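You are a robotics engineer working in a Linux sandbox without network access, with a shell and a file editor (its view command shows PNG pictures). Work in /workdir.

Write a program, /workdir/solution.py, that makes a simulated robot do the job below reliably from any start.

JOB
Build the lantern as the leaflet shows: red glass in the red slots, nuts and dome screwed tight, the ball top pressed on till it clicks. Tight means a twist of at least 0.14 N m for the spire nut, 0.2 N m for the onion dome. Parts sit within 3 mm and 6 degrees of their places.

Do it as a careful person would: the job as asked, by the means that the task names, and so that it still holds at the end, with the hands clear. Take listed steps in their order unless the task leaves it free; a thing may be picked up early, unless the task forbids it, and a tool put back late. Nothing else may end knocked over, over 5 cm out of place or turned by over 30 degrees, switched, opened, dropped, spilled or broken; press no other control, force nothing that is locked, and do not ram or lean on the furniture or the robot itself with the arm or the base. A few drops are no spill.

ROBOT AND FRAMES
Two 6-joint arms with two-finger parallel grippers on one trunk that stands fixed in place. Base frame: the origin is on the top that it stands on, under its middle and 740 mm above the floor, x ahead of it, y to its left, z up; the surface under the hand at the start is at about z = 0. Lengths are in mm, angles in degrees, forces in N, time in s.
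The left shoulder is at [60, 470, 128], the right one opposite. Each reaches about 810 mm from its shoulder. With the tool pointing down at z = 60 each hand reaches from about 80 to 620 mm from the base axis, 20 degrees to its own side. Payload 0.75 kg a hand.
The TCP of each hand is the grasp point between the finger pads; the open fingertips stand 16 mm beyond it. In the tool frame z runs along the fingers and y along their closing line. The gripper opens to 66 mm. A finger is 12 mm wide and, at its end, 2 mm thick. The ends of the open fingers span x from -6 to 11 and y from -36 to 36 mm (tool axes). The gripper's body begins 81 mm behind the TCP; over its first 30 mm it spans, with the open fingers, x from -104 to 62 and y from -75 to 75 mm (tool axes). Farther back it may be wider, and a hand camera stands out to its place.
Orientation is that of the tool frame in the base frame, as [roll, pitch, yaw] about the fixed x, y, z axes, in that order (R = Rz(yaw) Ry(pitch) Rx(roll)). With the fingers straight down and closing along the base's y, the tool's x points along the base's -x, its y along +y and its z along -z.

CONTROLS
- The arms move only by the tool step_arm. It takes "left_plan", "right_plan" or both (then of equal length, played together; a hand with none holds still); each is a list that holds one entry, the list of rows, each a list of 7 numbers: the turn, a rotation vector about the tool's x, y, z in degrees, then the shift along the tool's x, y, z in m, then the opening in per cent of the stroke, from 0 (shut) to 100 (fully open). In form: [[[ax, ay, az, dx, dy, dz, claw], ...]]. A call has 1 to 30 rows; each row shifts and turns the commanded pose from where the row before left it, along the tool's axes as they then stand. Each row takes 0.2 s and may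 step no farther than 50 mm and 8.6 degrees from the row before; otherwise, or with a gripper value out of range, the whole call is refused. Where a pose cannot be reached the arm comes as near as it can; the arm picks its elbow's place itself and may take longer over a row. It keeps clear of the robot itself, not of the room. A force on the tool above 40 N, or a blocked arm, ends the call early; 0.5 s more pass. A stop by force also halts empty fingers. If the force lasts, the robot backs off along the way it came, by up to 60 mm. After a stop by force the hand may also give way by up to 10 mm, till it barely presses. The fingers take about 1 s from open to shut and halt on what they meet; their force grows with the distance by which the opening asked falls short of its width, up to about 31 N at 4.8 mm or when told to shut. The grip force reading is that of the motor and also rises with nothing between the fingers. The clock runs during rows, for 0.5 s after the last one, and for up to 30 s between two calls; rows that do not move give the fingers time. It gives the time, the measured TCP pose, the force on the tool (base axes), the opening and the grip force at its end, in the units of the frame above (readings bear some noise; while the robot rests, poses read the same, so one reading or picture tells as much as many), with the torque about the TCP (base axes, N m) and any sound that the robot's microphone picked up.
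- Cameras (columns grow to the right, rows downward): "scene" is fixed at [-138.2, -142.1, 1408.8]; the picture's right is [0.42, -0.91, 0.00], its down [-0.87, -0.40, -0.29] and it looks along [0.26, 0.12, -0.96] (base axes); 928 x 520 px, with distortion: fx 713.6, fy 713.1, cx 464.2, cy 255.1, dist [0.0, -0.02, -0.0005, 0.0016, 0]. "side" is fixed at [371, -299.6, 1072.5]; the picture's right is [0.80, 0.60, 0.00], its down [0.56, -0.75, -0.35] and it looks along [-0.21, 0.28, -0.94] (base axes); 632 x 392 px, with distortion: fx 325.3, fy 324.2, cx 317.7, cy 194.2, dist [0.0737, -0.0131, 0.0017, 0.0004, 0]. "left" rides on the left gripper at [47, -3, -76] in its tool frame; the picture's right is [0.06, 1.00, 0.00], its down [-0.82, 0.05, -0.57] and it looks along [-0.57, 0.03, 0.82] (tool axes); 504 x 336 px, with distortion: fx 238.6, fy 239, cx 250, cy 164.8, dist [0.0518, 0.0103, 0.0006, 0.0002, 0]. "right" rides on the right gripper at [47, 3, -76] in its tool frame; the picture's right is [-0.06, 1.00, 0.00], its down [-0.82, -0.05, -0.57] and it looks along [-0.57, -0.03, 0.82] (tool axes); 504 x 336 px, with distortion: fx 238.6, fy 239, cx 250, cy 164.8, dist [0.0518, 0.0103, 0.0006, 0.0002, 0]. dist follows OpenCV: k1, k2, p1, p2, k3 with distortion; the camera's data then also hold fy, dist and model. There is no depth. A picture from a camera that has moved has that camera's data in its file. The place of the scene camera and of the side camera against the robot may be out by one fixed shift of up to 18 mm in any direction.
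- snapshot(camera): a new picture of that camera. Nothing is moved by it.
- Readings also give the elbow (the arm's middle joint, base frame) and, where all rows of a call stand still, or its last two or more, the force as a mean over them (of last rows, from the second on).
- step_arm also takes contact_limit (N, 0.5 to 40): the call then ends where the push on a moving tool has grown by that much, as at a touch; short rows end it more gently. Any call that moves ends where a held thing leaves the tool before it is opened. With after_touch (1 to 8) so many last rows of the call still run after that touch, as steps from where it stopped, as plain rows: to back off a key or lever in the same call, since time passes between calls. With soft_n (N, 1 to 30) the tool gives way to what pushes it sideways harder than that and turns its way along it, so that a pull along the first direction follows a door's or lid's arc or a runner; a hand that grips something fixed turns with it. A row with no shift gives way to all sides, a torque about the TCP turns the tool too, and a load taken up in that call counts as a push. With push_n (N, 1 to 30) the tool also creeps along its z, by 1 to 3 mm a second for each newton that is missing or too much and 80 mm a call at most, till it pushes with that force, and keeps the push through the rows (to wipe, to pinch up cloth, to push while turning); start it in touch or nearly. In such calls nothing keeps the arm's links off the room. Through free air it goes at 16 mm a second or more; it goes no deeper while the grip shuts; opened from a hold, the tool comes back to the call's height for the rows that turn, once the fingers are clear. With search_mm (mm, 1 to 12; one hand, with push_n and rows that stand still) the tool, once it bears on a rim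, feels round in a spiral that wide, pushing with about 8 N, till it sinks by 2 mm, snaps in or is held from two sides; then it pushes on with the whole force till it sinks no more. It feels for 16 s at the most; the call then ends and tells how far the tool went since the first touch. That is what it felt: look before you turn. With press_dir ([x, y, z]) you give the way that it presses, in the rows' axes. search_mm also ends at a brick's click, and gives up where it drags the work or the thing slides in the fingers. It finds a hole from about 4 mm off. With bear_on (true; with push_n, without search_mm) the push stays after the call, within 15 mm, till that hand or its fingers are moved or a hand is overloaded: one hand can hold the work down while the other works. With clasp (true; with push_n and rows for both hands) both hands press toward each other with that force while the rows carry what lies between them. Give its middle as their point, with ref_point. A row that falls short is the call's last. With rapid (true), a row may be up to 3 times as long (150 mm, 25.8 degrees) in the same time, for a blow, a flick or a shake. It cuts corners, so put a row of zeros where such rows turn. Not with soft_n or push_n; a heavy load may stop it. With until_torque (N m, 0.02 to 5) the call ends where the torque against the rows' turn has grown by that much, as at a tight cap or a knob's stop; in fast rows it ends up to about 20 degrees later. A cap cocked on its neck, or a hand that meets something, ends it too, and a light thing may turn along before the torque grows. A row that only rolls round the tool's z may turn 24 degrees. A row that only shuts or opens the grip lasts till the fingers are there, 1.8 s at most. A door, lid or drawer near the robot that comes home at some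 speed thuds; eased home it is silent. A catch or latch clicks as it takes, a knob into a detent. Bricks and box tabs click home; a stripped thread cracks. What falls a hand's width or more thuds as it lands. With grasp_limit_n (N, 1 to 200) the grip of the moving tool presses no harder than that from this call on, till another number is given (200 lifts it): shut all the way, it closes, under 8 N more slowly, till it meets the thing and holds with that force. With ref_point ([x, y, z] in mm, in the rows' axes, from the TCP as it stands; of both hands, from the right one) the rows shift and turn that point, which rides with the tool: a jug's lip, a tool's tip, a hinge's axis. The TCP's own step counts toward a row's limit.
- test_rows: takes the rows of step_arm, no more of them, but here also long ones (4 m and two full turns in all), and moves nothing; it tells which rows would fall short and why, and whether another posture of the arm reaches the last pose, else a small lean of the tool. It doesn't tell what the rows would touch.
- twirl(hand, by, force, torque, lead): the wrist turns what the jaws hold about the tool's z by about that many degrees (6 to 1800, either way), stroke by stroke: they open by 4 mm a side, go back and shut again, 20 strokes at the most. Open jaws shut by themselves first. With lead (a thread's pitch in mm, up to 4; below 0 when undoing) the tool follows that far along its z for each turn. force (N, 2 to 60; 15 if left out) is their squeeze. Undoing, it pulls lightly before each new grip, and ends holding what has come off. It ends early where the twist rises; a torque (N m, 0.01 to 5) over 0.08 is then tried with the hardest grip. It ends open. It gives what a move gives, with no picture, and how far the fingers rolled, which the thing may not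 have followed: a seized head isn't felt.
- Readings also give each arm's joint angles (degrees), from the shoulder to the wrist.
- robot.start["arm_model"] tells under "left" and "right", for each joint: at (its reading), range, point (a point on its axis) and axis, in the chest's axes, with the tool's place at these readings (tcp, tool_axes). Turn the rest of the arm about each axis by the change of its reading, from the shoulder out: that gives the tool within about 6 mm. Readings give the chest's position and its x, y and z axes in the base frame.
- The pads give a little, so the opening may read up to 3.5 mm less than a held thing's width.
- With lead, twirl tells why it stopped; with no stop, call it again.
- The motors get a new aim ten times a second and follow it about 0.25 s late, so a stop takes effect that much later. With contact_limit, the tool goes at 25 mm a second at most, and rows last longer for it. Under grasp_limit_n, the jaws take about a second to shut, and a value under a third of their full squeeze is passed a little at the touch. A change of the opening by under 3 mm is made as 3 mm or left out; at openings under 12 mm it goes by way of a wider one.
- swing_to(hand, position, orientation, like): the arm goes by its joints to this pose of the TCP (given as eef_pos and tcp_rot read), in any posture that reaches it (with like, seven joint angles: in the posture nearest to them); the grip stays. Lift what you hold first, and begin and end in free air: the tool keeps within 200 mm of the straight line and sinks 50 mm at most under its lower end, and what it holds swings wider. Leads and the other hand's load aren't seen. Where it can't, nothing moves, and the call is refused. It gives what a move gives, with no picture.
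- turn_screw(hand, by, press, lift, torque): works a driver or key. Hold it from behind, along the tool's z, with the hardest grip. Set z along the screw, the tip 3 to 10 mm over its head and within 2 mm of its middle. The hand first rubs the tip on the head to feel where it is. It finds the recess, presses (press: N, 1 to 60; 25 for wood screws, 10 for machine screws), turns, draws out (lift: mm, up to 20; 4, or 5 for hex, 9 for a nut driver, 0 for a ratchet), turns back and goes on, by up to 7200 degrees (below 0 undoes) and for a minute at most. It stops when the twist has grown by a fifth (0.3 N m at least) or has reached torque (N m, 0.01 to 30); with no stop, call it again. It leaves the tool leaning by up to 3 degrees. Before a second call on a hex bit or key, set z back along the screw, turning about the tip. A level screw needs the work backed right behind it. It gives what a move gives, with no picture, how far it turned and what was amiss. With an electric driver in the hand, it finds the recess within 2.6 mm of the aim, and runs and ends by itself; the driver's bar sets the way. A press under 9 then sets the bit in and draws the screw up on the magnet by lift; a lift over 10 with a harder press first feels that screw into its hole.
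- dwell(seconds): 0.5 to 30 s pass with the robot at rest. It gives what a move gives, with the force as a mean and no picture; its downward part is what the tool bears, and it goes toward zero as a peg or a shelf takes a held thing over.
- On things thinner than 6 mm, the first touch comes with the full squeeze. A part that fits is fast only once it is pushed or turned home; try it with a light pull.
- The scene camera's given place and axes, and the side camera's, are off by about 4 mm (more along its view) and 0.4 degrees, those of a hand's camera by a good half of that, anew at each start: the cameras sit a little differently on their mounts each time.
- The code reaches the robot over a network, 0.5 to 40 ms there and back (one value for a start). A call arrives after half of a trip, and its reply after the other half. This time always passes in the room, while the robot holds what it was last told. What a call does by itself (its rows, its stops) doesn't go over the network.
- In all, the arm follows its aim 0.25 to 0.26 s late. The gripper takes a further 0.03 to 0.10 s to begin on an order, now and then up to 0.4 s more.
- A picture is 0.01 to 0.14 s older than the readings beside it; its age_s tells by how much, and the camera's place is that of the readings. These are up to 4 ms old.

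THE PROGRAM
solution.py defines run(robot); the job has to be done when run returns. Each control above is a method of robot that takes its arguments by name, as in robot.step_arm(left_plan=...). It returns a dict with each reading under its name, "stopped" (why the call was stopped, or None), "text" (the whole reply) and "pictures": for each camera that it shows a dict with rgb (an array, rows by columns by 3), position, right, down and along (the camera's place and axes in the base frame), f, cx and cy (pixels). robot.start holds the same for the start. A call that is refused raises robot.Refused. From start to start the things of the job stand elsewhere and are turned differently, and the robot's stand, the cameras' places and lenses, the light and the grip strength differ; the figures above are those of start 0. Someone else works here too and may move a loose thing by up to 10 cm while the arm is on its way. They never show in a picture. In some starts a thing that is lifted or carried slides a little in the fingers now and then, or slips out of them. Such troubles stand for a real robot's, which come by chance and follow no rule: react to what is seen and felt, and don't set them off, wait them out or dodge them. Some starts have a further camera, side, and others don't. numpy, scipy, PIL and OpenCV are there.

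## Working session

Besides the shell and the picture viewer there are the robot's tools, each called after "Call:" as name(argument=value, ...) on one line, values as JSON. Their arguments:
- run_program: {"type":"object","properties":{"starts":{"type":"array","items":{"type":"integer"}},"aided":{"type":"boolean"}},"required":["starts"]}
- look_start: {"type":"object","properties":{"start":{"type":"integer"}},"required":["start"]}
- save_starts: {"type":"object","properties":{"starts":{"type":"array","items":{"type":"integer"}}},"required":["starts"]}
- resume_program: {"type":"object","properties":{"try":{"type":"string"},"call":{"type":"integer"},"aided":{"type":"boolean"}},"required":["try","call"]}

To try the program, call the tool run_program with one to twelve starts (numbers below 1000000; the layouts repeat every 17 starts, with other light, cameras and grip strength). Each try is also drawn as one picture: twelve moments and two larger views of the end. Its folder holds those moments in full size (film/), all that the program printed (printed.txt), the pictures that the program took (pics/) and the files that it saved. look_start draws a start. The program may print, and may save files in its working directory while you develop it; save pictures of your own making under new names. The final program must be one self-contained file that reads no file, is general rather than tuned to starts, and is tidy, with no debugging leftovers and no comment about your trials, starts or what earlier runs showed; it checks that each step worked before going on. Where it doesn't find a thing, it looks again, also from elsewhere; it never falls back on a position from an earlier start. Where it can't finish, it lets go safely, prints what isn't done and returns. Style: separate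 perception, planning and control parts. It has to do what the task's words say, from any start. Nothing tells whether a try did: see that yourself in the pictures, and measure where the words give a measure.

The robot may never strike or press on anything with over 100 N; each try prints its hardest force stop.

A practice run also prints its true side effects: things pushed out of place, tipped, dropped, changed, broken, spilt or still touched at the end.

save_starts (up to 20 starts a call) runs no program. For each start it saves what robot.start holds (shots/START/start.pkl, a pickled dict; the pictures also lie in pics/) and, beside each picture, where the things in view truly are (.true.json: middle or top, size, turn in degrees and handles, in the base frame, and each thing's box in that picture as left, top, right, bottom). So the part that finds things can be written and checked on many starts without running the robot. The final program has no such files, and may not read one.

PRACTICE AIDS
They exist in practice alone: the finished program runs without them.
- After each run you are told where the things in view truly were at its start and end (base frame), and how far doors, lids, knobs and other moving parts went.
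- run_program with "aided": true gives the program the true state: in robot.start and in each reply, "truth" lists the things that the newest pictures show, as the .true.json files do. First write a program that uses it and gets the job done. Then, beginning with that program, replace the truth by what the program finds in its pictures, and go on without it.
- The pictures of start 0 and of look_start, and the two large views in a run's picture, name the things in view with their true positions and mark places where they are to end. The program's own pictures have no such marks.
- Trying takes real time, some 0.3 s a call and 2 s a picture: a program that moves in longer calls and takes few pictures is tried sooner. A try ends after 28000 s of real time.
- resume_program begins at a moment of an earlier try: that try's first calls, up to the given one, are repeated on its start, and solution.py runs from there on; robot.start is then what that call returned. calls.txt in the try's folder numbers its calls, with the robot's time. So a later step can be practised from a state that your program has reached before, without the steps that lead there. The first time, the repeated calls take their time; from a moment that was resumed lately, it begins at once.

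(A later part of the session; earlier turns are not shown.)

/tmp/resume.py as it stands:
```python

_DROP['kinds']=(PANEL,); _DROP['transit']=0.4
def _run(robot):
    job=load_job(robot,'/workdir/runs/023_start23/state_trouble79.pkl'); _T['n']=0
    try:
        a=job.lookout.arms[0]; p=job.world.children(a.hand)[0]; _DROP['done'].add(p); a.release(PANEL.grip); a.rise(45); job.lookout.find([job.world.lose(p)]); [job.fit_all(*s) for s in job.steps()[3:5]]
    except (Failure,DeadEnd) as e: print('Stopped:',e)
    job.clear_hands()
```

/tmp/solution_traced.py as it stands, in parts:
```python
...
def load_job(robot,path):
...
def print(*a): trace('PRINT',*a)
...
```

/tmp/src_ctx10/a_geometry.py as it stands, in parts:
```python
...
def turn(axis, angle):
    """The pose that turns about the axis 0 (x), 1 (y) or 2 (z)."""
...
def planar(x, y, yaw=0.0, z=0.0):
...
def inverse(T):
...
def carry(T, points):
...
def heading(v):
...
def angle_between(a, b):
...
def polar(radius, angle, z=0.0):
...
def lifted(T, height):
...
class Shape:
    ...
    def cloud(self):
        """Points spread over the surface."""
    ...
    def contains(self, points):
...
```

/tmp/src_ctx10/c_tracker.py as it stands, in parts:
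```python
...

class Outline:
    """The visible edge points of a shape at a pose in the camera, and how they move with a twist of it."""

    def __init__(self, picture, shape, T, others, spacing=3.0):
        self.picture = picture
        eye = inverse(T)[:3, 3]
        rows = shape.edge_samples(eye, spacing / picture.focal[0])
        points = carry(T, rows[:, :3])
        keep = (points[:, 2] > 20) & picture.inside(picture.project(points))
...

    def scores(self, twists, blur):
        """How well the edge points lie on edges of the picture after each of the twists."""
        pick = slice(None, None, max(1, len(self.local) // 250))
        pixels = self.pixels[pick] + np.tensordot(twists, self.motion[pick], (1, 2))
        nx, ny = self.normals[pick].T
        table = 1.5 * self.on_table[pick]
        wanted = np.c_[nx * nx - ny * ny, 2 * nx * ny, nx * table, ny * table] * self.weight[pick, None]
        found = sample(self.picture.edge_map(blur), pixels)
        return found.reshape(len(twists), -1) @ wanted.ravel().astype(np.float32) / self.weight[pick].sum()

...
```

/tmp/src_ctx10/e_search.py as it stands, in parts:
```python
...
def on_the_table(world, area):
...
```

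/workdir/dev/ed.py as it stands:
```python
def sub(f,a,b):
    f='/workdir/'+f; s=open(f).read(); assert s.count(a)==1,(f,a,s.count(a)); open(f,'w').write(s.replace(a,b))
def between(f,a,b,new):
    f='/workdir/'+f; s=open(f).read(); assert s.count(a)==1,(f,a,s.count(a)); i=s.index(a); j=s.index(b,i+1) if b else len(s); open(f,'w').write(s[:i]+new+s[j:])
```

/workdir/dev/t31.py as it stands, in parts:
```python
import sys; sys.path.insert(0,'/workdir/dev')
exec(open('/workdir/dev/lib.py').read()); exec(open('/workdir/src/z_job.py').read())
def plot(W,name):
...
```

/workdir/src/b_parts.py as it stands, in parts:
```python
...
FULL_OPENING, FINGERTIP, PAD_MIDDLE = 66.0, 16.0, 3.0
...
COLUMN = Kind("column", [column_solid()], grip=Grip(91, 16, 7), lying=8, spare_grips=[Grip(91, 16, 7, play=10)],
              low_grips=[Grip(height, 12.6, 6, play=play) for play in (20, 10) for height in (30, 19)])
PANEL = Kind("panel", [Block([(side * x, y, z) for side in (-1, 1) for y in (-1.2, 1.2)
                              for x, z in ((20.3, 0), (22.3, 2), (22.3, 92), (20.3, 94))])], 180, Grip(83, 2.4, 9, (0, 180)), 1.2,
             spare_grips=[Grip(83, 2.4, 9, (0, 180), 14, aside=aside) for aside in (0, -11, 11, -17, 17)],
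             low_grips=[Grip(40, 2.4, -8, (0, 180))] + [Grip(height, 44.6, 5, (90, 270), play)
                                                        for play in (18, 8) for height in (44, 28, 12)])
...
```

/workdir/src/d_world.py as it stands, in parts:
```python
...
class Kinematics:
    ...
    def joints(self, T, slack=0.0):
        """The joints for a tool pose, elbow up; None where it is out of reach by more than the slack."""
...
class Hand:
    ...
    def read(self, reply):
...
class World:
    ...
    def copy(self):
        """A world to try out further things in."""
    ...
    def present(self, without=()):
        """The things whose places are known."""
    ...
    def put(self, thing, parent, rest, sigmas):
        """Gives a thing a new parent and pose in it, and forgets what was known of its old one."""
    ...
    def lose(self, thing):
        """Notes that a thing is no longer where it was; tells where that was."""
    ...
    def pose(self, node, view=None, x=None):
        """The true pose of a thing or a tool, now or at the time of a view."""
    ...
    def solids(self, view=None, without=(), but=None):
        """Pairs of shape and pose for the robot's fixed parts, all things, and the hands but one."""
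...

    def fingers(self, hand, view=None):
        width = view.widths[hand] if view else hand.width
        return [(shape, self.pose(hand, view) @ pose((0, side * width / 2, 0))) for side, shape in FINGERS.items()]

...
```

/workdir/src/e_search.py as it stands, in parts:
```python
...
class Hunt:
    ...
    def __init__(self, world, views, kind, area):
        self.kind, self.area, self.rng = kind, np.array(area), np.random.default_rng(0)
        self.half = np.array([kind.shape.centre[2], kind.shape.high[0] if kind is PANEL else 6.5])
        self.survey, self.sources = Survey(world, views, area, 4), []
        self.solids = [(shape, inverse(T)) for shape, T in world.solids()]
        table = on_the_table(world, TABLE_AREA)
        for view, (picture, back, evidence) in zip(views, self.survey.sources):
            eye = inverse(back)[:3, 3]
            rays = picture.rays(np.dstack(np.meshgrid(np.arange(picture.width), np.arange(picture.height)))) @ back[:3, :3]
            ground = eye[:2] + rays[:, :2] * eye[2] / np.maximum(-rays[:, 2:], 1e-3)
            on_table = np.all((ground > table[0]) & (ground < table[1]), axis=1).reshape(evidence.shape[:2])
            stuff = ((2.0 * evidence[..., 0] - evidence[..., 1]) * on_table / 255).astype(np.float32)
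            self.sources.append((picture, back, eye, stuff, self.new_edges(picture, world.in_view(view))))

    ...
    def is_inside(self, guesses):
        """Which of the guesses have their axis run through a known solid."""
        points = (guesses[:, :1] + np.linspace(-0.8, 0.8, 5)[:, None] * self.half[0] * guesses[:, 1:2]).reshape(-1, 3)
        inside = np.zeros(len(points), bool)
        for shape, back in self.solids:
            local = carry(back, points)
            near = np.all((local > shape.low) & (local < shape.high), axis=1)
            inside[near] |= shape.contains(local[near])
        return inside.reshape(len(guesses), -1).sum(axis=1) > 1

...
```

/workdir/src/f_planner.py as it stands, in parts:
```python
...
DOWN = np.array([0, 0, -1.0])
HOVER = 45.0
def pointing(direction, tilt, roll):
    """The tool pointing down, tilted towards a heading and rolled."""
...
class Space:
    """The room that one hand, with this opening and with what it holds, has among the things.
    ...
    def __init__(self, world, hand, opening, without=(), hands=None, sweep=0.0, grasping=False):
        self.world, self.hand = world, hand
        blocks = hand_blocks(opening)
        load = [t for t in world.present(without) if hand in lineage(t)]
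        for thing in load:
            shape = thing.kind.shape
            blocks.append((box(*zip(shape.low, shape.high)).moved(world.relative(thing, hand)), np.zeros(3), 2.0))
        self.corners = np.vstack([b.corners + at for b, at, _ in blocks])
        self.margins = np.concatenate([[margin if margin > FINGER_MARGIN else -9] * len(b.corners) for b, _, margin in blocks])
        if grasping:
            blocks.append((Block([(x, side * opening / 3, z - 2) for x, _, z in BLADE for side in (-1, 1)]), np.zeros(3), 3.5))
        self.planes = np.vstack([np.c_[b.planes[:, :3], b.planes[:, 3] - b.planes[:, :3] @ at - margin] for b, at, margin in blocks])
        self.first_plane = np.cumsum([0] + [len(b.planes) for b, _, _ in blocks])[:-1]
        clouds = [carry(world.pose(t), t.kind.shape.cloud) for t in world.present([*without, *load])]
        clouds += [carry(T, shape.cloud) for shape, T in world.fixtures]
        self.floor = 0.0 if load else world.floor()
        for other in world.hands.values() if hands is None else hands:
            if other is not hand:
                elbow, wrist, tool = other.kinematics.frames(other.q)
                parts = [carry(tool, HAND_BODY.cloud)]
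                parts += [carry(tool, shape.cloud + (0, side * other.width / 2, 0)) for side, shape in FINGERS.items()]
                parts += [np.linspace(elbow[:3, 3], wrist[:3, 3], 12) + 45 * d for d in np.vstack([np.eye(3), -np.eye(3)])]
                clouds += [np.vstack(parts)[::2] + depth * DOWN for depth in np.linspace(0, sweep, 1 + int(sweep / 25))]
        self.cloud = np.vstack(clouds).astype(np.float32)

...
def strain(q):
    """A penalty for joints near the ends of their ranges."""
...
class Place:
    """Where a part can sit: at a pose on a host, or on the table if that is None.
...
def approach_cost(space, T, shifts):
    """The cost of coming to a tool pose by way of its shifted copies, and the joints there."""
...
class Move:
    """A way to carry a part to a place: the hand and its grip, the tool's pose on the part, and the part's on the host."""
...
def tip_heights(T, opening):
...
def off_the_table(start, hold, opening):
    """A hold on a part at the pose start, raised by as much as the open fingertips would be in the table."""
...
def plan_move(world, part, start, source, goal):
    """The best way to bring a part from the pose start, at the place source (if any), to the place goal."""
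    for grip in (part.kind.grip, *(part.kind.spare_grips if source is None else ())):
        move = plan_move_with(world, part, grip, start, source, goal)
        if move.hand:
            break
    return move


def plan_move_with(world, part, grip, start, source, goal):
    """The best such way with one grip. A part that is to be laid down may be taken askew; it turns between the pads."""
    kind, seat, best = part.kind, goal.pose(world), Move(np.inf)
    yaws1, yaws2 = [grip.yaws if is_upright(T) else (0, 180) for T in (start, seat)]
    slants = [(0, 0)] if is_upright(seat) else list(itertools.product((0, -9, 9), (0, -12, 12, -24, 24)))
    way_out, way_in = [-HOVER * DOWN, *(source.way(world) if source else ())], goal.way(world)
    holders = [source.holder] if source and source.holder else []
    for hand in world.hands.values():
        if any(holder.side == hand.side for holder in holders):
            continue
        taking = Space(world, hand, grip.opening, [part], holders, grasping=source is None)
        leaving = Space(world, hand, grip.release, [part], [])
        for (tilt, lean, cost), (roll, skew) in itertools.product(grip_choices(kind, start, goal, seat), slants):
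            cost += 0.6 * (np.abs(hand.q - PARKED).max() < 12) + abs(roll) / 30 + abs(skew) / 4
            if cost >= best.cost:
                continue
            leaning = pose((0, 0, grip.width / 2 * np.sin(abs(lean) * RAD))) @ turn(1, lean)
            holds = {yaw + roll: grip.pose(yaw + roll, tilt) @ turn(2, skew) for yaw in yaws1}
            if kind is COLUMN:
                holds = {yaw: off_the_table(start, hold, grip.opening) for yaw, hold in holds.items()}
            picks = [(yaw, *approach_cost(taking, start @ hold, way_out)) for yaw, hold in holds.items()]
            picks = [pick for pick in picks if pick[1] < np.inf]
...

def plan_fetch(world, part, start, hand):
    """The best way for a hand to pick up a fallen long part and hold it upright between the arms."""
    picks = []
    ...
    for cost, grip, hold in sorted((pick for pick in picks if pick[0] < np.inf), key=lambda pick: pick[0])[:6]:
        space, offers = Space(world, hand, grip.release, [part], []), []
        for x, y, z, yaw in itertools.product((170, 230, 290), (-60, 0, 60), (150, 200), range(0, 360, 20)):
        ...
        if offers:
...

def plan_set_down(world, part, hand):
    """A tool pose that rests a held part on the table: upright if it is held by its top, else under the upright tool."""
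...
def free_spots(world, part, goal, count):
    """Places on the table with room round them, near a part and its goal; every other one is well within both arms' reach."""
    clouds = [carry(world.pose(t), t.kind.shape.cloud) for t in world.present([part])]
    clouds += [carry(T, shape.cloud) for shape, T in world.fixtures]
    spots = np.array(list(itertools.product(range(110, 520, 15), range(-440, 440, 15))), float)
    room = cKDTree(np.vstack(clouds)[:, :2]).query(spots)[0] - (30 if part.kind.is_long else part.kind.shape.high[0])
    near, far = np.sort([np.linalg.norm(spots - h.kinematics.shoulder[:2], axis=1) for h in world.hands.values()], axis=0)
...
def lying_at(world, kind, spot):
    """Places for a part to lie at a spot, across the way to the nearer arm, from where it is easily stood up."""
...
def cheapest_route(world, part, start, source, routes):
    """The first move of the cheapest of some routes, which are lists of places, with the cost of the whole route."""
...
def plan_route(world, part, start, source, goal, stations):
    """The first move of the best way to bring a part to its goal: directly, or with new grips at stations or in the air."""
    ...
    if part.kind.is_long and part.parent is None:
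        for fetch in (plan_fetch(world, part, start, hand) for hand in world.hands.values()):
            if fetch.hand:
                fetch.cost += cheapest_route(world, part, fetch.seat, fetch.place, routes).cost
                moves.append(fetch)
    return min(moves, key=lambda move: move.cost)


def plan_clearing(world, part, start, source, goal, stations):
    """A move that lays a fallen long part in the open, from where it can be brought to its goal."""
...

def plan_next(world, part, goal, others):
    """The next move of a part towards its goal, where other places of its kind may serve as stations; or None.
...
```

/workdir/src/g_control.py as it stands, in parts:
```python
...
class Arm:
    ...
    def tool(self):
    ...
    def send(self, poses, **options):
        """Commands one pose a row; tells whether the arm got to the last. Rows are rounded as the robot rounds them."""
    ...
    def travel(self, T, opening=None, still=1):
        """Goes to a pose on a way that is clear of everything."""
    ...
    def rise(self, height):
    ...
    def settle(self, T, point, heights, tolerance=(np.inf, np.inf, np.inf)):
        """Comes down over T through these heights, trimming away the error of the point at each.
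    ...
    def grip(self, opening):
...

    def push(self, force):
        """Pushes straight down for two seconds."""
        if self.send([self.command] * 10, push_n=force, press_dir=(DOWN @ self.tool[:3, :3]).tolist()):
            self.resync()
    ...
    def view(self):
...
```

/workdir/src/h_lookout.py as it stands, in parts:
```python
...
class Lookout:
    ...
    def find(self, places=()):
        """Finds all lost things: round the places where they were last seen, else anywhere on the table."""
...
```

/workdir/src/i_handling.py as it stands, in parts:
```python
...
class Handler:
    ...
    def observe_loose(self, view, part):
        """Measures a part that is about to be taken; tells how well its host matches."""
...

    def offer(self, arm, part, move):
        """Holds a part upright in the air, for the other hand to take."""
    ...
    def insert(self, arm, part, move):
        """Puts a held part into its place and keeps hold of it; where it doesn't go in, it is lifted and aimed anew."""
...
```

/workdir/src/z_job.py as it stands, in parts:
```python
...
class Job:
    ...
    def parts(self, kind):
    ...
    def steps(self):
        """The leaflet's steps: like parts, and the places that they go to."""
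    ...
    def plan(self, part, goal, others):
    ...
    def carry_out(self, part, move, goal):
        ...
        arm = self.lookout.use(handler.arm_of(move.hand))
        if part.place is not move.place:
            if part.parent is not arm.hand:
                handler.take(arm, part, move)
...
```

```bash
cd /workdir && export OMP_NUM_THREADS=1 && python3 - <<'E'
import sys; sys.path.insert(0,'dev')
from ed import *
sub('src/d_world.py','''    def fingers(self, hand, view=None):''','''    def cloud(self, without=()):
        """Points on the robot's fixed parts and on the things."""
        return np.vstack([carry(T, shape.cloud) for shape, T in self.fixtures]
                         + [carry(self.pose(t), t.kind.shape.cloud) for t in self.present(without)])

    def fingers(self, hand, view=None):''')
sub('src/f_planner.py','''        clouds = [carry(world.pose(t), t.kind.shape.cloud) for t in world.present([*without, *load])]
        clouds += [carry(T, shape.cloud) for shape, T in world.fixtures]
''','''        clouds = [world.cloud([*without, *load])]
''')
sub('src/f_planner.py','''    clouds = [carry(world.pose(t), t.kind.shape.cloud) for t in world.present([part])]
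    clouds += [carry(T, shape.cloud) for shape, T in world.fixtures]
''','')
sub('src/f_planner.py','cKDTree(np.vstack(clouds)[:, :2])','cKDTree(world.cloud([part])[:, :2])')
sub('src/c_tracker.py','''class Outline:''','''def within(others, points):
    """Which of the points lie in one of the (shape, pose) pairs."""
    result = np.zeros(len(points), bool)
    for shape, T in others:
        local = carry(inverse(T), points)
        near = np.all((local > shape.low) & (local < shape.high), axis=1)
        result[near] |= shape.contains(local[near])
    return result


class Outline:''')
sub('src/e_search.py','[(shape, inverse(T)) for shape, T in world.solids()]','world.solids()')
between('src/e_search.py','        inside = np.zeros(len(points), bool)\n        for shape, back','    def scores(','''        return within(self.solids, points).reshape(len(guesses), -1).sum(axis=1) > 1

''')
sub('src/f_planner.py','''def plan_next(''','''class Drag(Move):
    """A move in which a fallen part is dragged by a shift, under the fingertips."""

    OPENINGS = {PANEL: 30.0, COLUMN: 7.0}

    def __init__(self, cost, hand, part, start, hold, shift):
        end = pose(shift) @ start
        super().__init__(cost, hand, part.kind.grip, hold, Place(None, end), end)
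        self.shift, self.opening = shift, self.OPENINGS[part.kind]


def drag_shifts(world, part):
    """Level shifts that take a fallen part to where it has more room without meeting anything, each with a cost."""
    start, others = world.pose(part), world.solids(without=[part])
    points, tree = lifted(start, 3)[:3] @ np.c_[part.kind.shape.cloud, np.ones(len(part.kind.shape.cloud))][::3].T, cKDTree(world.cloud([part])[:, :2])
    points = points.T
    room, options = tree.query(points[:, :2])[0].min(), []
    for direction in heading(start[:, 2]) + np.arange(0, 360, 15):
        shifts = np.array([polar(length, direction) for length in range(0, 200, 4)])
        paths = points + shifts[:, None]
        met = within(others, paths.reshape(-1, 3)).reshape(paths.shape[:2]).sum(axis=1)
        free = np.minimum.accumulate((met <= met[0]) & np.all(on_the_table(world, paths[..., :2]) == paths[..., :2], axis=(1, 2)))
        for shift, path in zip(shifts[free][::3], paths[free][::3]):
            gain = min(tree.query(path[:, :2])[0].min(), 30) - room
            options += [(np.linalg.norm(shift) / 60 - gain / 6, shift)] * (gain > 9)
    return sorted(options, key=lambda option: option[0])


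def plan_drag(world, part):
    """The best way to drag a long part that lies hemmed in into the open."""
    start, shape, opening = world.pose(part), part.kind.shape, Drag.OPENINGS[part.kind]
    middle, best = carry(start, shape.centre), Move(np.inf)
    if np.ptp(carry(start, shape.cloud)[:, 2]) > 45:
        return best
    spaces = [Space(world, hand, opening, [part], []) for hand in world.hands.values()]
    for (cost, shift), space, yaw in itertools.product(drag_shifts(world, part)[:20], spaces, (0, 180)):
        across = heading(start[:, 2]) + yaw + 90 * (part.kind is PANEL)
        T = planar(*middle[:2], across, middle[2] + part.kind.lying + FINGERTIP) @ pointing(0, 0, 0) @ pose((-PAD_MIDDLE, 0, 0))
        if cost < best.cost:
            way = [share * shift - 2 * DOWN for share in np.linspace(0, 1, 9)]
            cost += approach_cost(space, T, [-HOVER * DOWN, shift - HOVER * DOWN, *way])[0]
            if cost < best.cost:
                best = Drag(cost, space.hand, part, start, inverse(start) @ T, shift)
    return best


def plan_next(''')
sub('src/f_planner.py','''            return move
    return None''','''            return move
    move = plan_drag(world, part) if part.kind.is_long and part.parent is None else Move(np.inf)
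    return move if move.hand else None''')
sub('src/f_planner.py','''    points, tree = lifted(start, 3)[:3] @ np.c_[part.kind.shape.cloud, np.ones(len(part.kind.shape.cloud))][::3].T, cKDTree(world.cloud([part])[:, :2])
    points = points.T
''','''    points, tree = carry(lifted(start, 3), part.kind.shape.cloud[::3]), cKDTree(world.cloud([part])[:, :2])
''')
sub('src/g_control.py','''    def push(self, force):
        """Pushes straight down for two seconds."""
        if self.send([self.command] * 10, push_n=force, press_dir=(DOWN @ self.tool[:3, :3]).tolist()):''','''    def push(self, force, shift=None):
        """Pushes straight down for two seconds, and then along a level shift if one is given."""
        shifts = [np.zeros(3)] * 10 + ([] if shift is None else list(np.outer(np.linspace(0.05, 1, 20), shift)))
        if self.send([pose(s) @ self.command for s in shifts], push_n=force, press_dir=(DOWN @ self.tool[:3, :3]).tolist()):''')
sub('src/i_handling.py','''    def offer(''','''    def drag(self, arm, part, move):
        """Drags a fallen part along under the fingertips, and looks where it has got to."""
        arm.travel(lifted(self.world.pose(part) @ move.hold, HOVER), move.opening)
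        self.observe_loose(arm.view(), part)
        arm.settle(self.world.pose(part) @ move.hold, np.array([0, 0, FINGERTIP]), (18, 8, 3, 0), (1.0, 2.0, 3.0))
        arm.push(4, move.shift)
        arm.rise(HOVER)
        self.world.put(part, None, move.seat, np.zeros(6))
        self.lookout.find([self.world.lose(part)])

    def offer(''')
sub('src/z_job.py','''        if part.place is not move.place:
            if part.parent''','''        if isinstance(move, Drag):
            handler.drag(arm, part, move)
            return
        if part.place is not move.place:
            if part.parent''')
E
cat > /tmp/t.py <<'E'
exec(open('/workdir/dev/t31.py').read().split("if __name__")[0])
J=load_job(None,'/workdir/runs/025_start36/state_done13.pkl'); W=J.world
p=[t for t in J.parts(PANEL) if t.parent is None][0]
t=time.time(); print(drag_shifts(W,p)[:8],time.time()-t); m=plan_drag(W,p); print(m.cost,m.hand and (m.hand.side,m.shift),time.time()-t, W.left_edge)
f=f'/workdir/runs/025_start34/state_noway583.pkl'
J=load_job(None,f); W=J.world; ex=pickle.load(open(f,'rb'))['extra']; h=W.hands[ex['side']]; T=ex['T']
sp=Space(W,h,41); g=sp.joints(T); q=h.kinematics.joints(W.pose(h)); print(sp.path(q,g))
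E
python3 /tmp/t.py
```

```text
Traceback (most recent call last):
  File "/tmp/t.py", line 4, in <module>
    t=time.time(); print(drag_shifts(W,p)[:8],time.time()-t); m=plan_drag(W,p); print(m.cost,m.hand and (m.hand.side,m.shift),time.time()-t, W.left_edge)
                         ~~~~~~~~~~~^^^^^
  File "/workdir/src/f_planner.py", line 398, in drag_shifts
    options += [(np.linalg.norm(shift) / 60 - gain / 6, shift)] * (gain > 9)
               ~~~~~~~~~~~~~~~~~~~~~~~~~~~~~~~~~~~~~~~~~~~~~~~~~^~~~~~~~~~~~
TypeError: can't multiply sequence by non-int of type 'numpy.bool'
```

```bash
cd /workdir && export OMP_NUM_THREADS=1 && python3 - <<'E'
import sys; sys.path.insert(0,'dev')
from ed import *
sub('src/f_planner.py','''            options += [(np.linalg.norm(shift) / 60 - gain / 6, shift)] * (gain > 9)
''','''            if gain > 9:
                options.append((np.linalg.norm(shift) / 60 - gain / 6, shift))
''')
E
python3 /tmp/t.py; grep -n '\] \* (' src/*.py
```

```text
[(np.float64(-2.496330932635661), array([-14.13, 143.3 ,   0.  ])), (np.float64(-2.2963309326356613), array([-15.31, 155.25,   0.  ])), (np.float64(-2.096330932635661), array([-16.49, 167.19,   0.  ])), (np.float64(-1.896330932635661), array([-17.66, 179.13,   0.  ])), (np.float64(-1.5448022460289397), array([-12.95, 131.36,   0.  ])), (np.float64(-0.0713309360570995), array([-11.78, 119.42,   0.  ]))] 0.3487236499786377
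-2.3805532170935506 ('left', array([-14.13, 143.3 ,   0.  ])) 0.6242625713348389 572
[array([ 81.17,  41.73,  58.64, -17.53,  46.23,  30.27]), array([ 81.17,   4.  ,  76.  ,   0.  , 100.  ,  30.27]), array([106.03,   4.  ,  76.  ,   0.  , 100.  , 142.22]), array([106.03,  10.5 , 129.94, -45.53,  71.23, 142.22])]
src/c_tracker.py:104:        normals = along[:, ::-1] * (1, -1)
src/c_tracker.py:124:        along = self.normals[:, None, ::-1] * (1, -1)
src/e_search.py:135:        edges = picture.edge_map()[..., :2] * (1 - cv2.dilate(mask, np.ones((5, 5))))[..., None]
src/e_search.py:162:                support = found[..., 0] * (ty * ty - tx * tx) - found[..., 1] * 2 * tx * ty
src/f_planner.py:428:        attempts = [(plan_route, stations)] + [(plan_clearing, stations)] * (part.parent is None)
src/g_control.py:188:        self.play([self.command] * (1 if opening else 2))
src/i_handling.py:61:        grip_point, z, y = carry(T, (0, 0, part.grip.height)), unit(T[:3, 2] * (1, 0, 1)), np.array([0, 1.0, 0])
```

```bash
cd /workdir && export OMP_NUM_THREADS=1 && python3 dev/names.py; python3 dev/mkresume.py 025_start36 done13 "_DROP['p']=0" "job.fit_all(*job.steps()[4])"; (python3 dev/plansim.py '[0]' 025_start31 025_start32 025_start33 025_start34 025_start35 025_start36 025_start37 025_start38 025_start39 025_start40 025_start41 025_start43 020_start25 020_start27 020_start28 020_start29 020_start30 > /tmp/plansim.txt 2>&1 &)
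```

```text
unused ['finger_solids', 'load_job']
unused methods []
call 546
```

Call:
resume_program(try="025_start36", call=546, aided=true)

```text
start 36: the program ran to its end; ended at 877 s after 48 calls; force stops 0; side effects: none; picture: runs/027_start36/film.png
truly, at the start (base frame, mm): lantern base middle [266.0, -19.0, 63.0], turned -93.0 degrees; candle socket middle [398.0, -93.0, 14.0], turned 98.0 degrees; short candle middle [165.0, -350.0, 29.0], turned -128.0 degrees; lantern column middle [248.0, 364.0, 60.0], turned -80.0 degrees; pierced brass panel middle [377.0, 369.0, 59.0], turned -29.0 degrees; lantern column middle [257.0, 314.0, 60.0], turned -80.0 degrees; red glass panel middle [379.0, 219.0, 59.0], turned -29.0 degrees; lantern column middle [266.0, 265.0, 60.0], turned -80.0 degrees; pierced brass panel middle [377.0, 319.0, 59.0], turned -29.0 degrees; lantern column middle [275.0, 216.0, 60.0], turned -80.0 degrees; red glass panel middle [379.0, 169.0, 59.0], turned -29.0 degrees; lantern column middle [284.0, 167.0, 60.0], turned -80.0 degrees; pierced brass panel middle [378.0, 269.0, 59.0], turned -29.0 degrees; lantern column middle [293.0, 118.0, 60.0], turned -80.0 degrees; red glass panel middle [380.0, 119.0, 59.0], turned -29.0 degrees; lantern roof middle [301.0, -295.0, 14.0], turned -89.0 degrees
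truly, at the end (base frame, mm): lantern base middle [266.0, -19.0, 63.0], turned -93.0 degrees; candle socket middle [266.0, -19.0, 30.0], turned 141.0 degrees; short candle middle [266.0, -19.0, 57.0], turned -101.0 degrees; lantern column middle [269.0, 44.0, 64.0], turned -108.0 degrees; pierced brass panel middle [212.0, -17.0, 63.0], turned -93.0 degrees; lantern column middle [214.0, 16.0, 64.0], turned -130.0 degrees; red glass panel middle [241.0, 29.0, 63.0], turned 27.0 degrees; lantern column middle [321.0, 10.0, 64.0], turned -94.0 degrees; pierced brass panel middle [289.0, -67.0, 63.0], turned -153.0 degrees; lantern column middle [210.0, -47.0, 64.0], turned -108.0 degrees; red glass panel middle [319.0, -21.0, 63.0], turned -94.0 degrees; lantern column middle [317.0, -52.0, 64.0], turned -64.0 degrees; pierced brass panel middle [334.0, 471.0, 1.0], turned 1.0 degrees; lantern column middle [262.0, -80.0, 64.0], turned -93.0 degrees; red glass panel middle [237.0, -64.0, 63.0], turned -33.0 degrees; lantern roof middle [301.0, -295.0, 14.0], turned -89.0 degrees
troubles 0 | [47 862s] PRINT Stopped: no panel can be brought to its place | [48 877s] real 137.71 cpu 45.41 MB 207
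```

```bash
cd /workdir && export OMP_NUM_THREADS=1 && cut -c1-200 runs/027_start36/trace.txt | grep -v "rack match\|base match"; cat /tmp/plansim.txt | cut -c1-220
```

```text
[0 0s] move panel left -2.38 tilt 88.39 grip 83 2.40 9 direct False [300.88 513.65   7.79]
[3 775s] fit 3 panel match 0.91 n 116 cost 1.39 d [ 0.43 -0.59 -0.57 -0.29 -0.24 -0.02]
[4 776s] settle 18 [ 0.91 -0.12  0.79 -0.14 -0.01  0.31] [0. 0. 0. 0. 0. 0.]
[5 777s] settle 8 [ 0.12  0.21  0.87  0.2  -0.3  -0.04] [-0.64  0.08 -0.4   0.04  0.   -0.19]
[6 778s] settle 3 [-0.96 -0.81  0.61  0.09  0.08 -0.14] [-0.72 -0.06 -0.83 -0.02  0.09 -0.16]
[7 779s] settle 0 [ 0.14 -0.8   1.01 -0.31 -0.14 -0.43] [-0.05  0.5  -1.14 -0.04  0.07 -0.08]
[16 796s] review base []
[16 796s] review column rack []
[16 796s] review panel rack [np.True_, np.True_]
[16 796s] review roof []
[16 796s] review dome []
[16 796s] review ball []
[16 796s] review nut []
[16 796s] review nut []
[16 796s] review nut []
[16 796s] hunt panel 4870.02 [312.94 440.95   4.54] [-0.02  1.    0.01]
[22 808s] fit 18 panel match 1.00 n 82 cost 0.58 d [-0.07 -0.87  0.14 -1.   -0.17 -0.08]
[22 808s] fit 20 panel match 0.85 n 109 cost 1.83 d [ 0.21  0.33 -0.11 -0.16  0.05 -2.37]
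[22 808s] fit 22 panel match 0.96 n 113 cost 1.56 d [-0.16 -0.1   0.54  0.02  0.03  0.26]
[22 808s] HUNTED panel 4778.80 match 0.96 shares [0.9, 0.9, 0.9] [313.96 440.29   2.71] tilt 89.90 head -88.73 TRUE pierced brass panel [315.0, 441.0, 1.0] yaw 1.0 tilt 90 z [0.0, 2.0]
[22 808s] move panel left -3.40 tilt 90.00 grip 83 2.40 9 direct False [330.23 518.84   1.2 ]
[24 825s] fit 24 panel match 0.75 n 166 cost 7.36 d [-0.67  1.14 -0.77 -0.37  0.04 -0.22]
[25 826s] settle 18 [ 0.22  0.23  1.21  0.25 -0.07  0.07] [0. 0. 0. 0. 0. 0.]
[26 827s] settle 8 [ 0.11 -0.32  0.23 -0.02 -0.37 -0.09] [-0.16 -0.16 -0.61 -0.08  0.02 -0.04]
[27 828s] settle 3 [-0.09 -0.17  0.74 -0.01 -0.37 -0.07] [-0.23  0.07 -0.72 -0.07  0.13  0.01]
[28 829s] settle 0 [-1.36 -0.79 -0.31 -0.08  0.23 -0.17] [-0.17  0.19 -1.1  -0.07  0.24  0.06]
[29 830s] settle -0.40 [-1.02 -0.82 -0.41 -0.18  0.14  0.13] [ 0.78  0.74 -0.94 -0.04  0.17  0.16]
[30 830s] settle -0.80 [ 1.49 -0.31 -0.39 -0.19  0.14  0.23] [ 1.5   1.31 -0.74  0.01  0.13  0.08]
[31 831s] settle -1.20 [ 2.03 -0.06 -0.41 -0.09 -0.07  0.13] [ 0.46  1.53 -0.54  0.07  0.09 -0.06]
[32 832s] settle -1.60 [ 1.92 -0.05 -0.13 -0.1  -0.37 -0.36] [-0.97  1.57 -0.34  0.1   0.11 -0.14]
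[41 849s] review base []
[41 849s] review column rack [np.True_]
[41 849s] review panel rack [np.True_, np.True_, np.True_]
[41 849s] review roof []
[41 849s] review dome []
[41 849s] review ball []
[41 849s] review nut []
[41 849s] review nut [np.True_]
[41 849s] review nut [np.True_, np.True_]
[41 849s] hunt panel 4858.12 [332.86 472.05   3.53] [ 0.02 -1.    0.03]
[47 862s] fit 43 panel match 1.00 n 82 cost 0.40 d [-0.15  0.12  0.05  1.23 -0.11 -0.11]
[47 862s] fit 45 panel match 0.84 n 109 cost 1.88 d [ 0.01 -0.05 -0.07 -0.05  0.07  3.1 ]
[47 862s] fit 47 panel match 0.94 n 91 cost 1.25 d [ 0.33 -0.    0.31 -0.06 -0.01 -0.07]
[47 862s] HUNTED panel 4790.63 match 0.94 shares [0.91, 0.9, 0.89] [332.38 471.02   2.66] tilt 90.39 head 91.25 TRUE pierced brass panel [334.0, 471.0, 1.0] yaw 1.0 tilt 90 z [0.0, 2.0]
[47 862s] CHECKPOINT noroute47 call 47
[47 862s] PRINT no arm can bring this panel to that place
[47 862s] PRINT Stopped: no panel can be brought to its place
[48 877s] CHECKPOINT end call 48
[48 877s] real 137.71 cpu 45.41 MB 207
025_start31 0 ok {'socket': 1, 'candle': 1, 'nut': 7, 'column': 6, 'panel': 7, 'roof': 1, 'dome': 1, 'ball': 1} max 10.4 26s [('r', 10.4, 82), ('r', 7.5, 42), ('r', 7.5, 46), ('l', 7.1, 52), ('l', 5.2, 0), ('r', 6.5, 0),
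025_start32 0 ok {'socket': 1, 'candle': 1, 'nut': 6, 'column': 6, 'panel': 7, 'roof': 1, 'dome': 1, 'ball': 1} max 8.9 14s [('r', 8.7, 52), ('r', 8.9, 52), ('r', 8.4, 42), ('l', 5.5, 0), ('r', 5.7, 0), ('r', 4.6, 0)] []
025_start33 0 ok {'socket': 1, 'candle': 1, 'nut': 8, 'column': 6, 'panel': 7, 'roof': 1, 'dome': 1, 'ball': 1} max 12.3 53s [('r', 9.2, 58), ('l', 11.1, 90), ('l', 6.3, 46), ('l', 12.3, 90), ('l', 7.3, 52), ('r', 5.6, 0
025_start34 0 ok {'socket': 1, 'candle': 1, 'nut': 8, 'column': 6, 'panel': 7, 'roof': 1, 'dome': 2, 'ball': 1} max 19.5 53s [('l', 19.5, 90), ('l', 7.2, 52), ('r', 13.2, 90), ('l', 10.5, 52), ('r', 7.8, 52), ('r', 4.5, 
025_start35 0 ok {'socket': 1, 'candle': 1, 'column': 6, 'panel': 9, 'nut': 8, 'roof': 1, 'dome': 1, 'ball': 1} max 13.5 27s [('r', 13.5, 98), ('r', 7.2, 42), ('r', 9.1, 58), ('r', 9.4, 90), ('r', 6.9, 42), ('r', 4.6, 0)
025_start36 0 ok {'socket': 1, 'candle': 1, 'column': 6, 'panel': 7, 'nut': 9, 'roof': 1, 'dome': 1, 'ball': 1} max 11.3 40s [('r', 10.4, 90), ('l', 7.9, 42), ('l', 11.3, 82), ('l', 7.0, 42), ('l', 8.3, 42), ('r', 4.6, 0
025_start37 0 ok {'socket': 1, 'candle': 1, 'nut': 7, 'column': 6, 'panel': 7, 'roof': 1, 'dome': 1, 'ball': 1} max 12.5 25s [('r', 7.8, 46), ('r', 9.0, 52), ('l', 12.5, 82), ('l', 7.0, 42), ('l', 5.5, 0), ('r', 5.5, 0),
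025_start38 0 ok {'socket': 1, 'candle': 1, 'column': 6, 'panel': 7, 'nut': 7, 'roof': 1, 'dome': 2, 'ball': 1} max 12.6 52s [('r', 11.8, 58), ('r', 12.6, 82), ('l', 7.9, 42), ('r', 10.0, 46), ('r', 7.1, 0), ('r', 5.3, 0
025_start39 0 ok {'socket': 1, 'candle': 1, 'column': 6, 'panel': 7, 'nut': 8, 'roof': 1, 'dome': 1, 'ball': 1} max 12.7 28s [('r', 11.2, 98), ('l', 8.8, 52), ('r', 12.7, 98), ('r', 8.0, 42), ('r', 7.4, 42), ('l', 5.5, 0
025_start40 0 ok {'socket': 1, 'candle': 1, 'nut': 7, 'column': 6, 'panel': 7, 'roof': 1, 'dome': 2, 'ball': 1} max 17.1 59s [('r', 7.2, 42), ('l', 10.6, 82), ('l', 7.1, 52), ('r', 17.1, 58), ('l', 5.5, 0), ('r', 6.9, 0)
025_start41 0 ok {'socket': 1, 'candle': 1, 'nut': 7, 'column': 6, 'panel': 7, 'roof': 1, 'dome': 1, 'ball': 1} max 15.7 44s [('l', 15.7, 98), ('l', 7.3, 52), ('r', 7.8, 46), ('r', 10.3, 58), ('l', 5.5, 0), ('r', 6.2, 0)
025_start43 0 ok {'socket': 1, 'candle': 1, 'nut': 9, 'column': 6, 'panel': 6, 'roof': 1, 'dome': 1, 'ball': 1} max 11.0 61s [('l', 11.0, 90), ('r', 7.2, 46), ('r', 9.0, 42), ('r', 10.0, 42), ('r', 8.2, 20), ('r', 4.6, 0
020_start25 0 ok {'socket': 1, 'candle': 1, 'column': 6, 'panel': 7, 'nut': 6, 'roof': 1, 'dome': 1, 'ball': 1} max 8.1 14s [('r', 8.1, 42), ('r', 7.4, 52), ('r', 7.9, 52), ('r', 4.4, 0), ('r', 5.2, 0), ('r', 4.5, 0)] []
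020_start27 0 ok {'socket': 1, 'candle': 1, 'column': 6, 'panel': 7, 'nut': 8, 'roof': 1, 'dome': 1, 'ball': 1} max 12.7 59s [('r', 12.7, 90), ('l', 8.2, 46), ('r', 11.2, 58), ('r', 12.2, 90), ('l', 8.3, 46), ('r', 4.9, 
020_start28 0 ok {'socket': 1, 'candle': 1, 'column': 6, 'panel': 8, 'nut': 8, 'roof': 1, 'dome': 1, 'ball': 1} max 11.5 30s [('r', 11.5, 90), ('r', 6.2, 42), ('r', 10.0, 90), ('r', 7.2, 42), ('l', 7.3, 42), ('r', 4.5, 0
020_start29 0 ok {'socket': 1, 'candle': 1, 'nut': 8, 'column': 6, 'panel': 7, 'roof': 1, 'dome': 1, 'ball': 1} max 15.1 26s [('r', 15.1, 98), ('r', 8.2, 52), ('r', 11.8, 90), ('r', 6.5, 46), ('r', 8.1, 52), ('l', 5.6, 0
020_start30 0 ok {'socket': 1, 'candle': 1, 'column': 6, 'panel': 7, 'nut': 7, 'roof': 1, 'dome': 1, 'ball': 1} max 12.0 30s [('r', 12.0, 82), ('r', 7.1, 46), ('r', 9.0, 58), ('r', 7.6, 52), ('r', 4.6, 0), ('r', 4.4, 0),
```

```bash
cd /workdir && export OMP_NUM_THREADS=1 && cat > /tmp/t.py <<'E'
exec(open('/workdir/dev/t31.py').read().split("if __name__")[0])
J=load_job(None,'/workdir/runs/027_start36/state_noroute47.pkl'); W=J.world
p=[t for t in J.parts(PANEL) if t.parent is None][0]
parts,places=J.steps()[4]
goal=[q for q in places if not any(t.fitted and np.allclose(t.place.rest,q.rest) for t in parts)][0]; print(goal.pose(W)[:3,3])
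for h in W.hands.values():
    f=plan_fetch(W,p,W.pose(p),h); print(h.side,f.cost)
    if f.hand:
        print(f.grip.height,f.seat[:3,3],plan_move(W,p,f.seat,f.place,goal).cost)
        o=[x for x in W.hands.values() if x is not h][0]
        tk=Space(W,o,PANEL.grip.opening,[p],[f.place.holder]); lv=Space(W,o,PANEL.grip.release,[p],[])
        for tilt in (0,10,-10,20,-20,28,-28,36,-36,44,-44):
            print(tilt,[round(approach_cost(tk,f.seat@PANEL.grip.pose(y,tilt),[-HOVER*DOWN,*f.place.way(W)])[0],1) for y in (0,180)],[round(approach_cost(lv,goal.pose(W)@PANEL.grip.pose(y,tilt),goal.way(W))[0],1) for y in (0,180)])
E
python3 /tmp/t.py
```

```text
[294.3   26.61  16.64]
left 0.5423597101486357
44 [230.   0. 150.] inf
0 [inf, inf] [inf, inf]
10 [inf, inf] [inf, inf]
-10 [inf, inf] [inf, inf]
20 [inf, np.float64(0.7)] [inf, inf]
-20 [np.float64(0.6), inf] [inf, inf]
28 [inf, np.float64(0.3)] [inf, inf]
-28 [np.float64(0.3), inf] [inf, inf]
36 [inf, np.float64(0.3)] [inf, inf]
-36 [np.float64(0.3), inf] [inf, inf]
44 [inf, np.float64(0.3)] [inf, inf]
-44 [np.float64(0.3), inf] [inf, inf]
right inf
```

```bash
cd /workdir && export OMP_NUM_THREADS=1 && python3 - <<'E'
import sys; sys.path.insert(0,'dev')
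from ed import *
sub('src/i_handling.py','(18, 8, 3, 0), (1.0, 2.0, 3.0))\n        arm.push','(18, 8, 4, 1.5))\n        arm.push')
between('src/f_planner.py','def plan_fetch(','        space, offers =','''def low_holds(world, part, start, hand):
    """The best few ways for a hand to pick up a fallen long part below its top, as triples of cost, grip and hold."""
    picks = []
    for rank, grip in enumerate(part.kind.low_grips):
        taking = Space(world, hand, grip.opening, [part], [], grasping=True)
        for yaw, tilt in itertools.product(grip.yaws, (90, -90, 75, -75, 60, -60, 105, -105)):
            hold = grip.pose(yaw, tilt)
            slant, tips = angle_between((start @ hold)[:3, 2], DOWN), tip_heights(start @ hold, grip.opening)
            uneven = np.ptp(tips) if tips.min() < -0.9 else 0
            if slant < 50 and uneven < 5.5:
                hold = off_the_table(start, hold, grip.opening)
                cost = approach_cost(taking, start @ hold, [-HOVER * DOWN])[0] + uneven / 2
                picks.append((cost + (slant / 30) ** 2 + ((abs(tilt) - 90) / 25) ** 2 + rank / 4, grip, hold))
    return sorted((pick for pick in picks if pick[0] < np.inf), key=lambda pick: pick[0])[:6]


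def plan_fetch(world, part, start, hand):
    """The best way for a hand to pick up a fallen long part and hold it upright between the arms."""
    for cost, grip, hold in low_holds(world, part, start, hand):
''')
between('src/f_planner.py','def plan_clearing(','class Drag(','''def plan_laying(world, part, hand, holds, place):
    """The first way to lay a long part down at a place that one of some low holds gives."""
    for (cost, grip, hold), yaw in itertools.product(holds, range(0, 360, part.kind.period or 15)):
        seat = place.rest @ turn(2, yaw)
        drop = max(0.1 - tip_heights(seat @ hold, grip.release).min(), 0)
        if drop < 6 and abs((seat @ hold)[2, 1]) < 0.15 and (seat @ hold)[2, 2] < -0.8:
            seat = lifted(seat, drop)
            cost += approach_cost(Space(world, hand, grip.release, [part], []), seat @ hold, place.way(world))[0]
            if cost < np.inf:
                return Move(cost, hand, grip, hold, place, seat)
    return Move(np.inf)


def plan_clearing(world, part, start, source, goal, stations):
    """A move that lays a fallen long part in the open, from where it can be brought to its goal."""
    holds = {hand: low_holds(world, part, start, hand) for hand in world.hands.values()}
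    for spot in free_spots(world, part, goal, 10)[1::2]:
        for place in lying_at(world, part.kind, spot):
            moves = [plan_laying(world, part, hand, holds[hand], place) for hand in holds]
            move = min(plan_move(world, part, start, source, place), *moves, key=lambda move: move.cost)
            if move.hand and plan_route(world, part, place.pose(world), place, goal, stations).hand:
                return move
    return Move(np.inf)


''')
E
cat > /tmp/t.py <<'E'
exec(open('/workdir/dev/t31.py').read().split("if __name__")[0])
J=load_job(None,'/workdir/runs/027_start36/state_noroute47.pkl'); W=J.world
p=[t for t in J.parts(PANEL) if t.parent is None][0]
parts,places=J.steps()[4]
goal=[q for q in places if not any(t.fitted and np.allclose(t.place.rest,q.rest) for t in parts)][0]; print(goal.pose(W)[:3,3])
t=time.time(); m=J.plan(p,goal,[]); print(time.time()-t)
E
python3 /tmp/t.py
```

```text
[294.3   26.61  16.64]Traceback (most recent call last):
  File "/tmp/t.py", line 6, in <module>
    t=time.time(); m=J.plan(p,goal,[]); print(time.time()-t)
                     ~~~~~~^^^^^^^^^^^
  File "<string>", line 103, in plan
NoRoute: no arm can bring this panel to that place
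```

```bash
cd /workdir && export OMP_NUM_THREADS=1 && cat > /tmp/t.py <<'E'
exec(open('/workdir/dev/t31.py').read().split("if __name__")[0])
J=load_job(None,'/workdir/runs/027_start36/state_noroute47.pkl'); W=J.world
p=[t for t in J.parts(PANEL) if t.parent is None][0]
parts,places=J.steps()[4]
goal=[q for q in places if not any(t.fitted and np.allclose(t.place.rest,q.rest) for t in parts)][0]; print(goal.pose(W)[:3,3])
holds = {hand: low_holds(W, p, W.pose(p), hand) for hand in W.hands.values()}
for spot in free_spots(W,p,goal,10)[1::2]:
    for place in lying_at(W,PANEL,spot):
        print(spot.rest[:2,3],[round(plan_laying(W,p,h,holds[h],place).cost,1) for h in holds],[round(plan_fetch(W,p,place.pose(W),h).cost,1) for h in holds])
cv2.imwrite('/tmp/a.png',plot(W,'x'))
E
python3 /tmp/t.py
```

```text
[294.3   26.61  16.64]
[125.  40.] [inf, inf] [np.float64(4.1), np.float64(4.3)]
[125.  40.] [np.float64(0.9), inf] [np.float64(0.9), np.float64(0.9)]
[125. -20.] [inf, inf] [inf, inf]
[125. -20.] [inf, inf] [np.float64(4.2), np.float64(4.4)]
[215. 100.] [inf, inf] [inf, inf]
[215. 100.] [inf, inf] [inf, inf]
[395.  25.] [np.float64(1.9), inf] [np.float64(1.6), inf]
[395.  25.] [np.float64(3.0), inf] [np.float64(2.4), inf]
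[395. -65.] [inf, inf] [inf, np.float64(1.8)]
[395. -65.] [inf, inf] [inf, np.float64(1.6)]
```

```bash
cd /workdir && export OMP_NUM_THREADS=1 && cat >> /tmp/t.py <<'E'
spot=free_spots(W,p,goal,10)[1]; place=lying_at(W,PANEL,spot)[1]
h,o=W.hands['right'],W.hands['left']
f=plan_fetch(W,p,place.pose(W),h); print(f.seat[:3,3],heading(f.seat[:,0]),f.grip.height,f.place.holder.q,(f.seat@f.hold)[:3,2])
tk=Space(W,o,PANEL.grip.opening,[p],[f.place.holder]); lv=Space(W,o,PANEL.grip.release,[p],[])
for tilt in (0,10,-10,20,-20,28,-28,36,-36,44,-44):
    print(tilt,[round(approach_cost(tk,f.seat@PANEL.grip.pose(y,tilt),[-HOVER*DOWN,*f.place.way(W)])[0],1) for y in (0,180)],[round(approach_cost(lv,goal.pose(W)@PANEL.grip.pose(y,tilt),goal.way(W))[0],1) for y in (0,180)], [tk.joints(f.seat@PANEL.grip.pose(y,tilt)) is not None and round(tk.room(f.seat@PANEL.grip.pose(y,tilt))) for y in (0,180)])
E
python3 /tmp/t.py | tail -12
```

```text
[230.   0. 200.] -140.0 44 [  44.78   33.11   84.14   92.19   85.75 -117.34] [-0.64  0.77  0.  ]
0 [inf, inf] [np.float64(0.5), np.float64(0.1)] [False, False]
10 [inf, inf] [np.float64(0.5), np.float64(0.1)] [False, False]
-10 [inf, inf] [np.float64(0.9), np.float64(0.2)] [False, False]
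20 [inf, inf] [np.float64(2.1), np.float64(0.6)] [22, False]
-20 [inf, inf] [np.float64(2.0), np.float64(4.1)] [False, 22]
28 [inf, inf] [inf, np.float64(1.6)] [23, False]
-28 [inf, inf] [np.float64(3.0), inf] [False, 23]
36 [inf, inf] [inf, np.float64(2.7)] [24, False]
-36 [inf, np.float64(1.6)] [inf, inf] [False, 23]
44 [np.float64(0.4), inf] [inf, inf] [22, False]
-44 [inf, np.float64(0.4)] [inf, inf] [False, 21]
```

```bash
cd /workdir && export OMP_NUM_THREADS=1 && python3 - <<'E'
import sys; sys.path.insert(0,'dev')
from ed import *
between('src/f_planner.py','def plan_fetch(','def plan_set_down(','''def plan_fetches(world, part, start, hand):
    """The best few ways for a hand to pick up a fallen long part and hold it upright where the other hand reaches it."""
    taker = Space(world, next(other for other in world.hands.values() if other is not hand), 0, [part], [])
    takes = [part.kind.grip.pose(yaw, tilt) for yaw in range(0, 360, part.kind.period or 90) for tilt in (-20, 20)]
    fetches = []
    for cost, grip, hold in low_holds(world, part, start, hand):
        space, offers = Space(world, hand, grip.release, [part], []), []
        for x, y, z, yaw in itertools.product((170, 230, 290), (-60, 0, 60), (150, 200), range(0, 360, 20)):
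            seat = planar(x, y, yaw, z)
            q = space.joints(seat @ hold)
            if q is not None and space.room(seat @ hold, 25) >= 25:
                hard = all(taker.joints(lifted(seat @ take, HOVER)) is None for take in takes)
                offers.append((4 * strain(q) + (abs(y) + z - 150) / 100 + abs(x - 230) / 200 + 3 * hard, seat, q))
        for extra, seat, q in sorted(offers, key=lambda offer: offer[0])[:2]:
            holder = copy.copy(hand)
            holder.q, holder.width = q, grip.width
            fetches.append(Move(cost + extra, hand, grip, hold, Place(None, seat, holder=holder), seat))
    return sorted(fetches, key=lambda fetch: fetch.cost)[:5]


''')
sub('src/f_planner.py','''        for fetch in (plan_fetch(world, part, start, hand) for hand in world.hands.values()):
            if fetch.hand:
                fetch.cost += cheapest_route(world, part, fetch.seat, fetch.place, routes).cost
                moves.append(fetch)
''','''        for hand in world.hands.values():
            for fetch in plan_fetches(world, part, start, hand):
                fetch.cost += cheapest_route(world, part, fetch.seat, fetch.place, routes).cost
                if fetch.cost < np.inf:
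                    moves.append(fetch)
                    break
''')
E
cat > /tmp/t.py <<'E'
exec(open('/workdir/dev/t31.py').read().split("if __name__")[0])
J=load_job(None,'/workdir/runs/027_start36/state_noroute47.pkl'); W=J.world
p=[t for t in J.parts(PANEL) if t.parent is None][0]
parts,places=J.steps()[4]
goal=[q for q in places if not any(t.fitted and np.allclose(t.place.rest,q.rest) for t in parts)][0]; print(goal.pose(W)[:3,3])
t=time.time(); m=J.plan(p,goal,[]); print(time.time()-t)
W.put(p,None,m.place.rest,np.zeros(6)); p.place=m.place
t=time.time(); m=J.plan(p,goal,[]); print(time.time()-t)
E
python3 /tmp/t.py
```

```text
[294.3   26.61  16.64]
move panel left 0.8965653022888943 tilt 90.00000000000001 grip 44 44.6 5 direct False [81.93 21.2   1.2 ]
7.771120071411133
move panel right 5.867238239475664 tilt 90.00000000000001 grip 44 44.6 5 direct False [170.   0. 200.]
3.249988555908203
```

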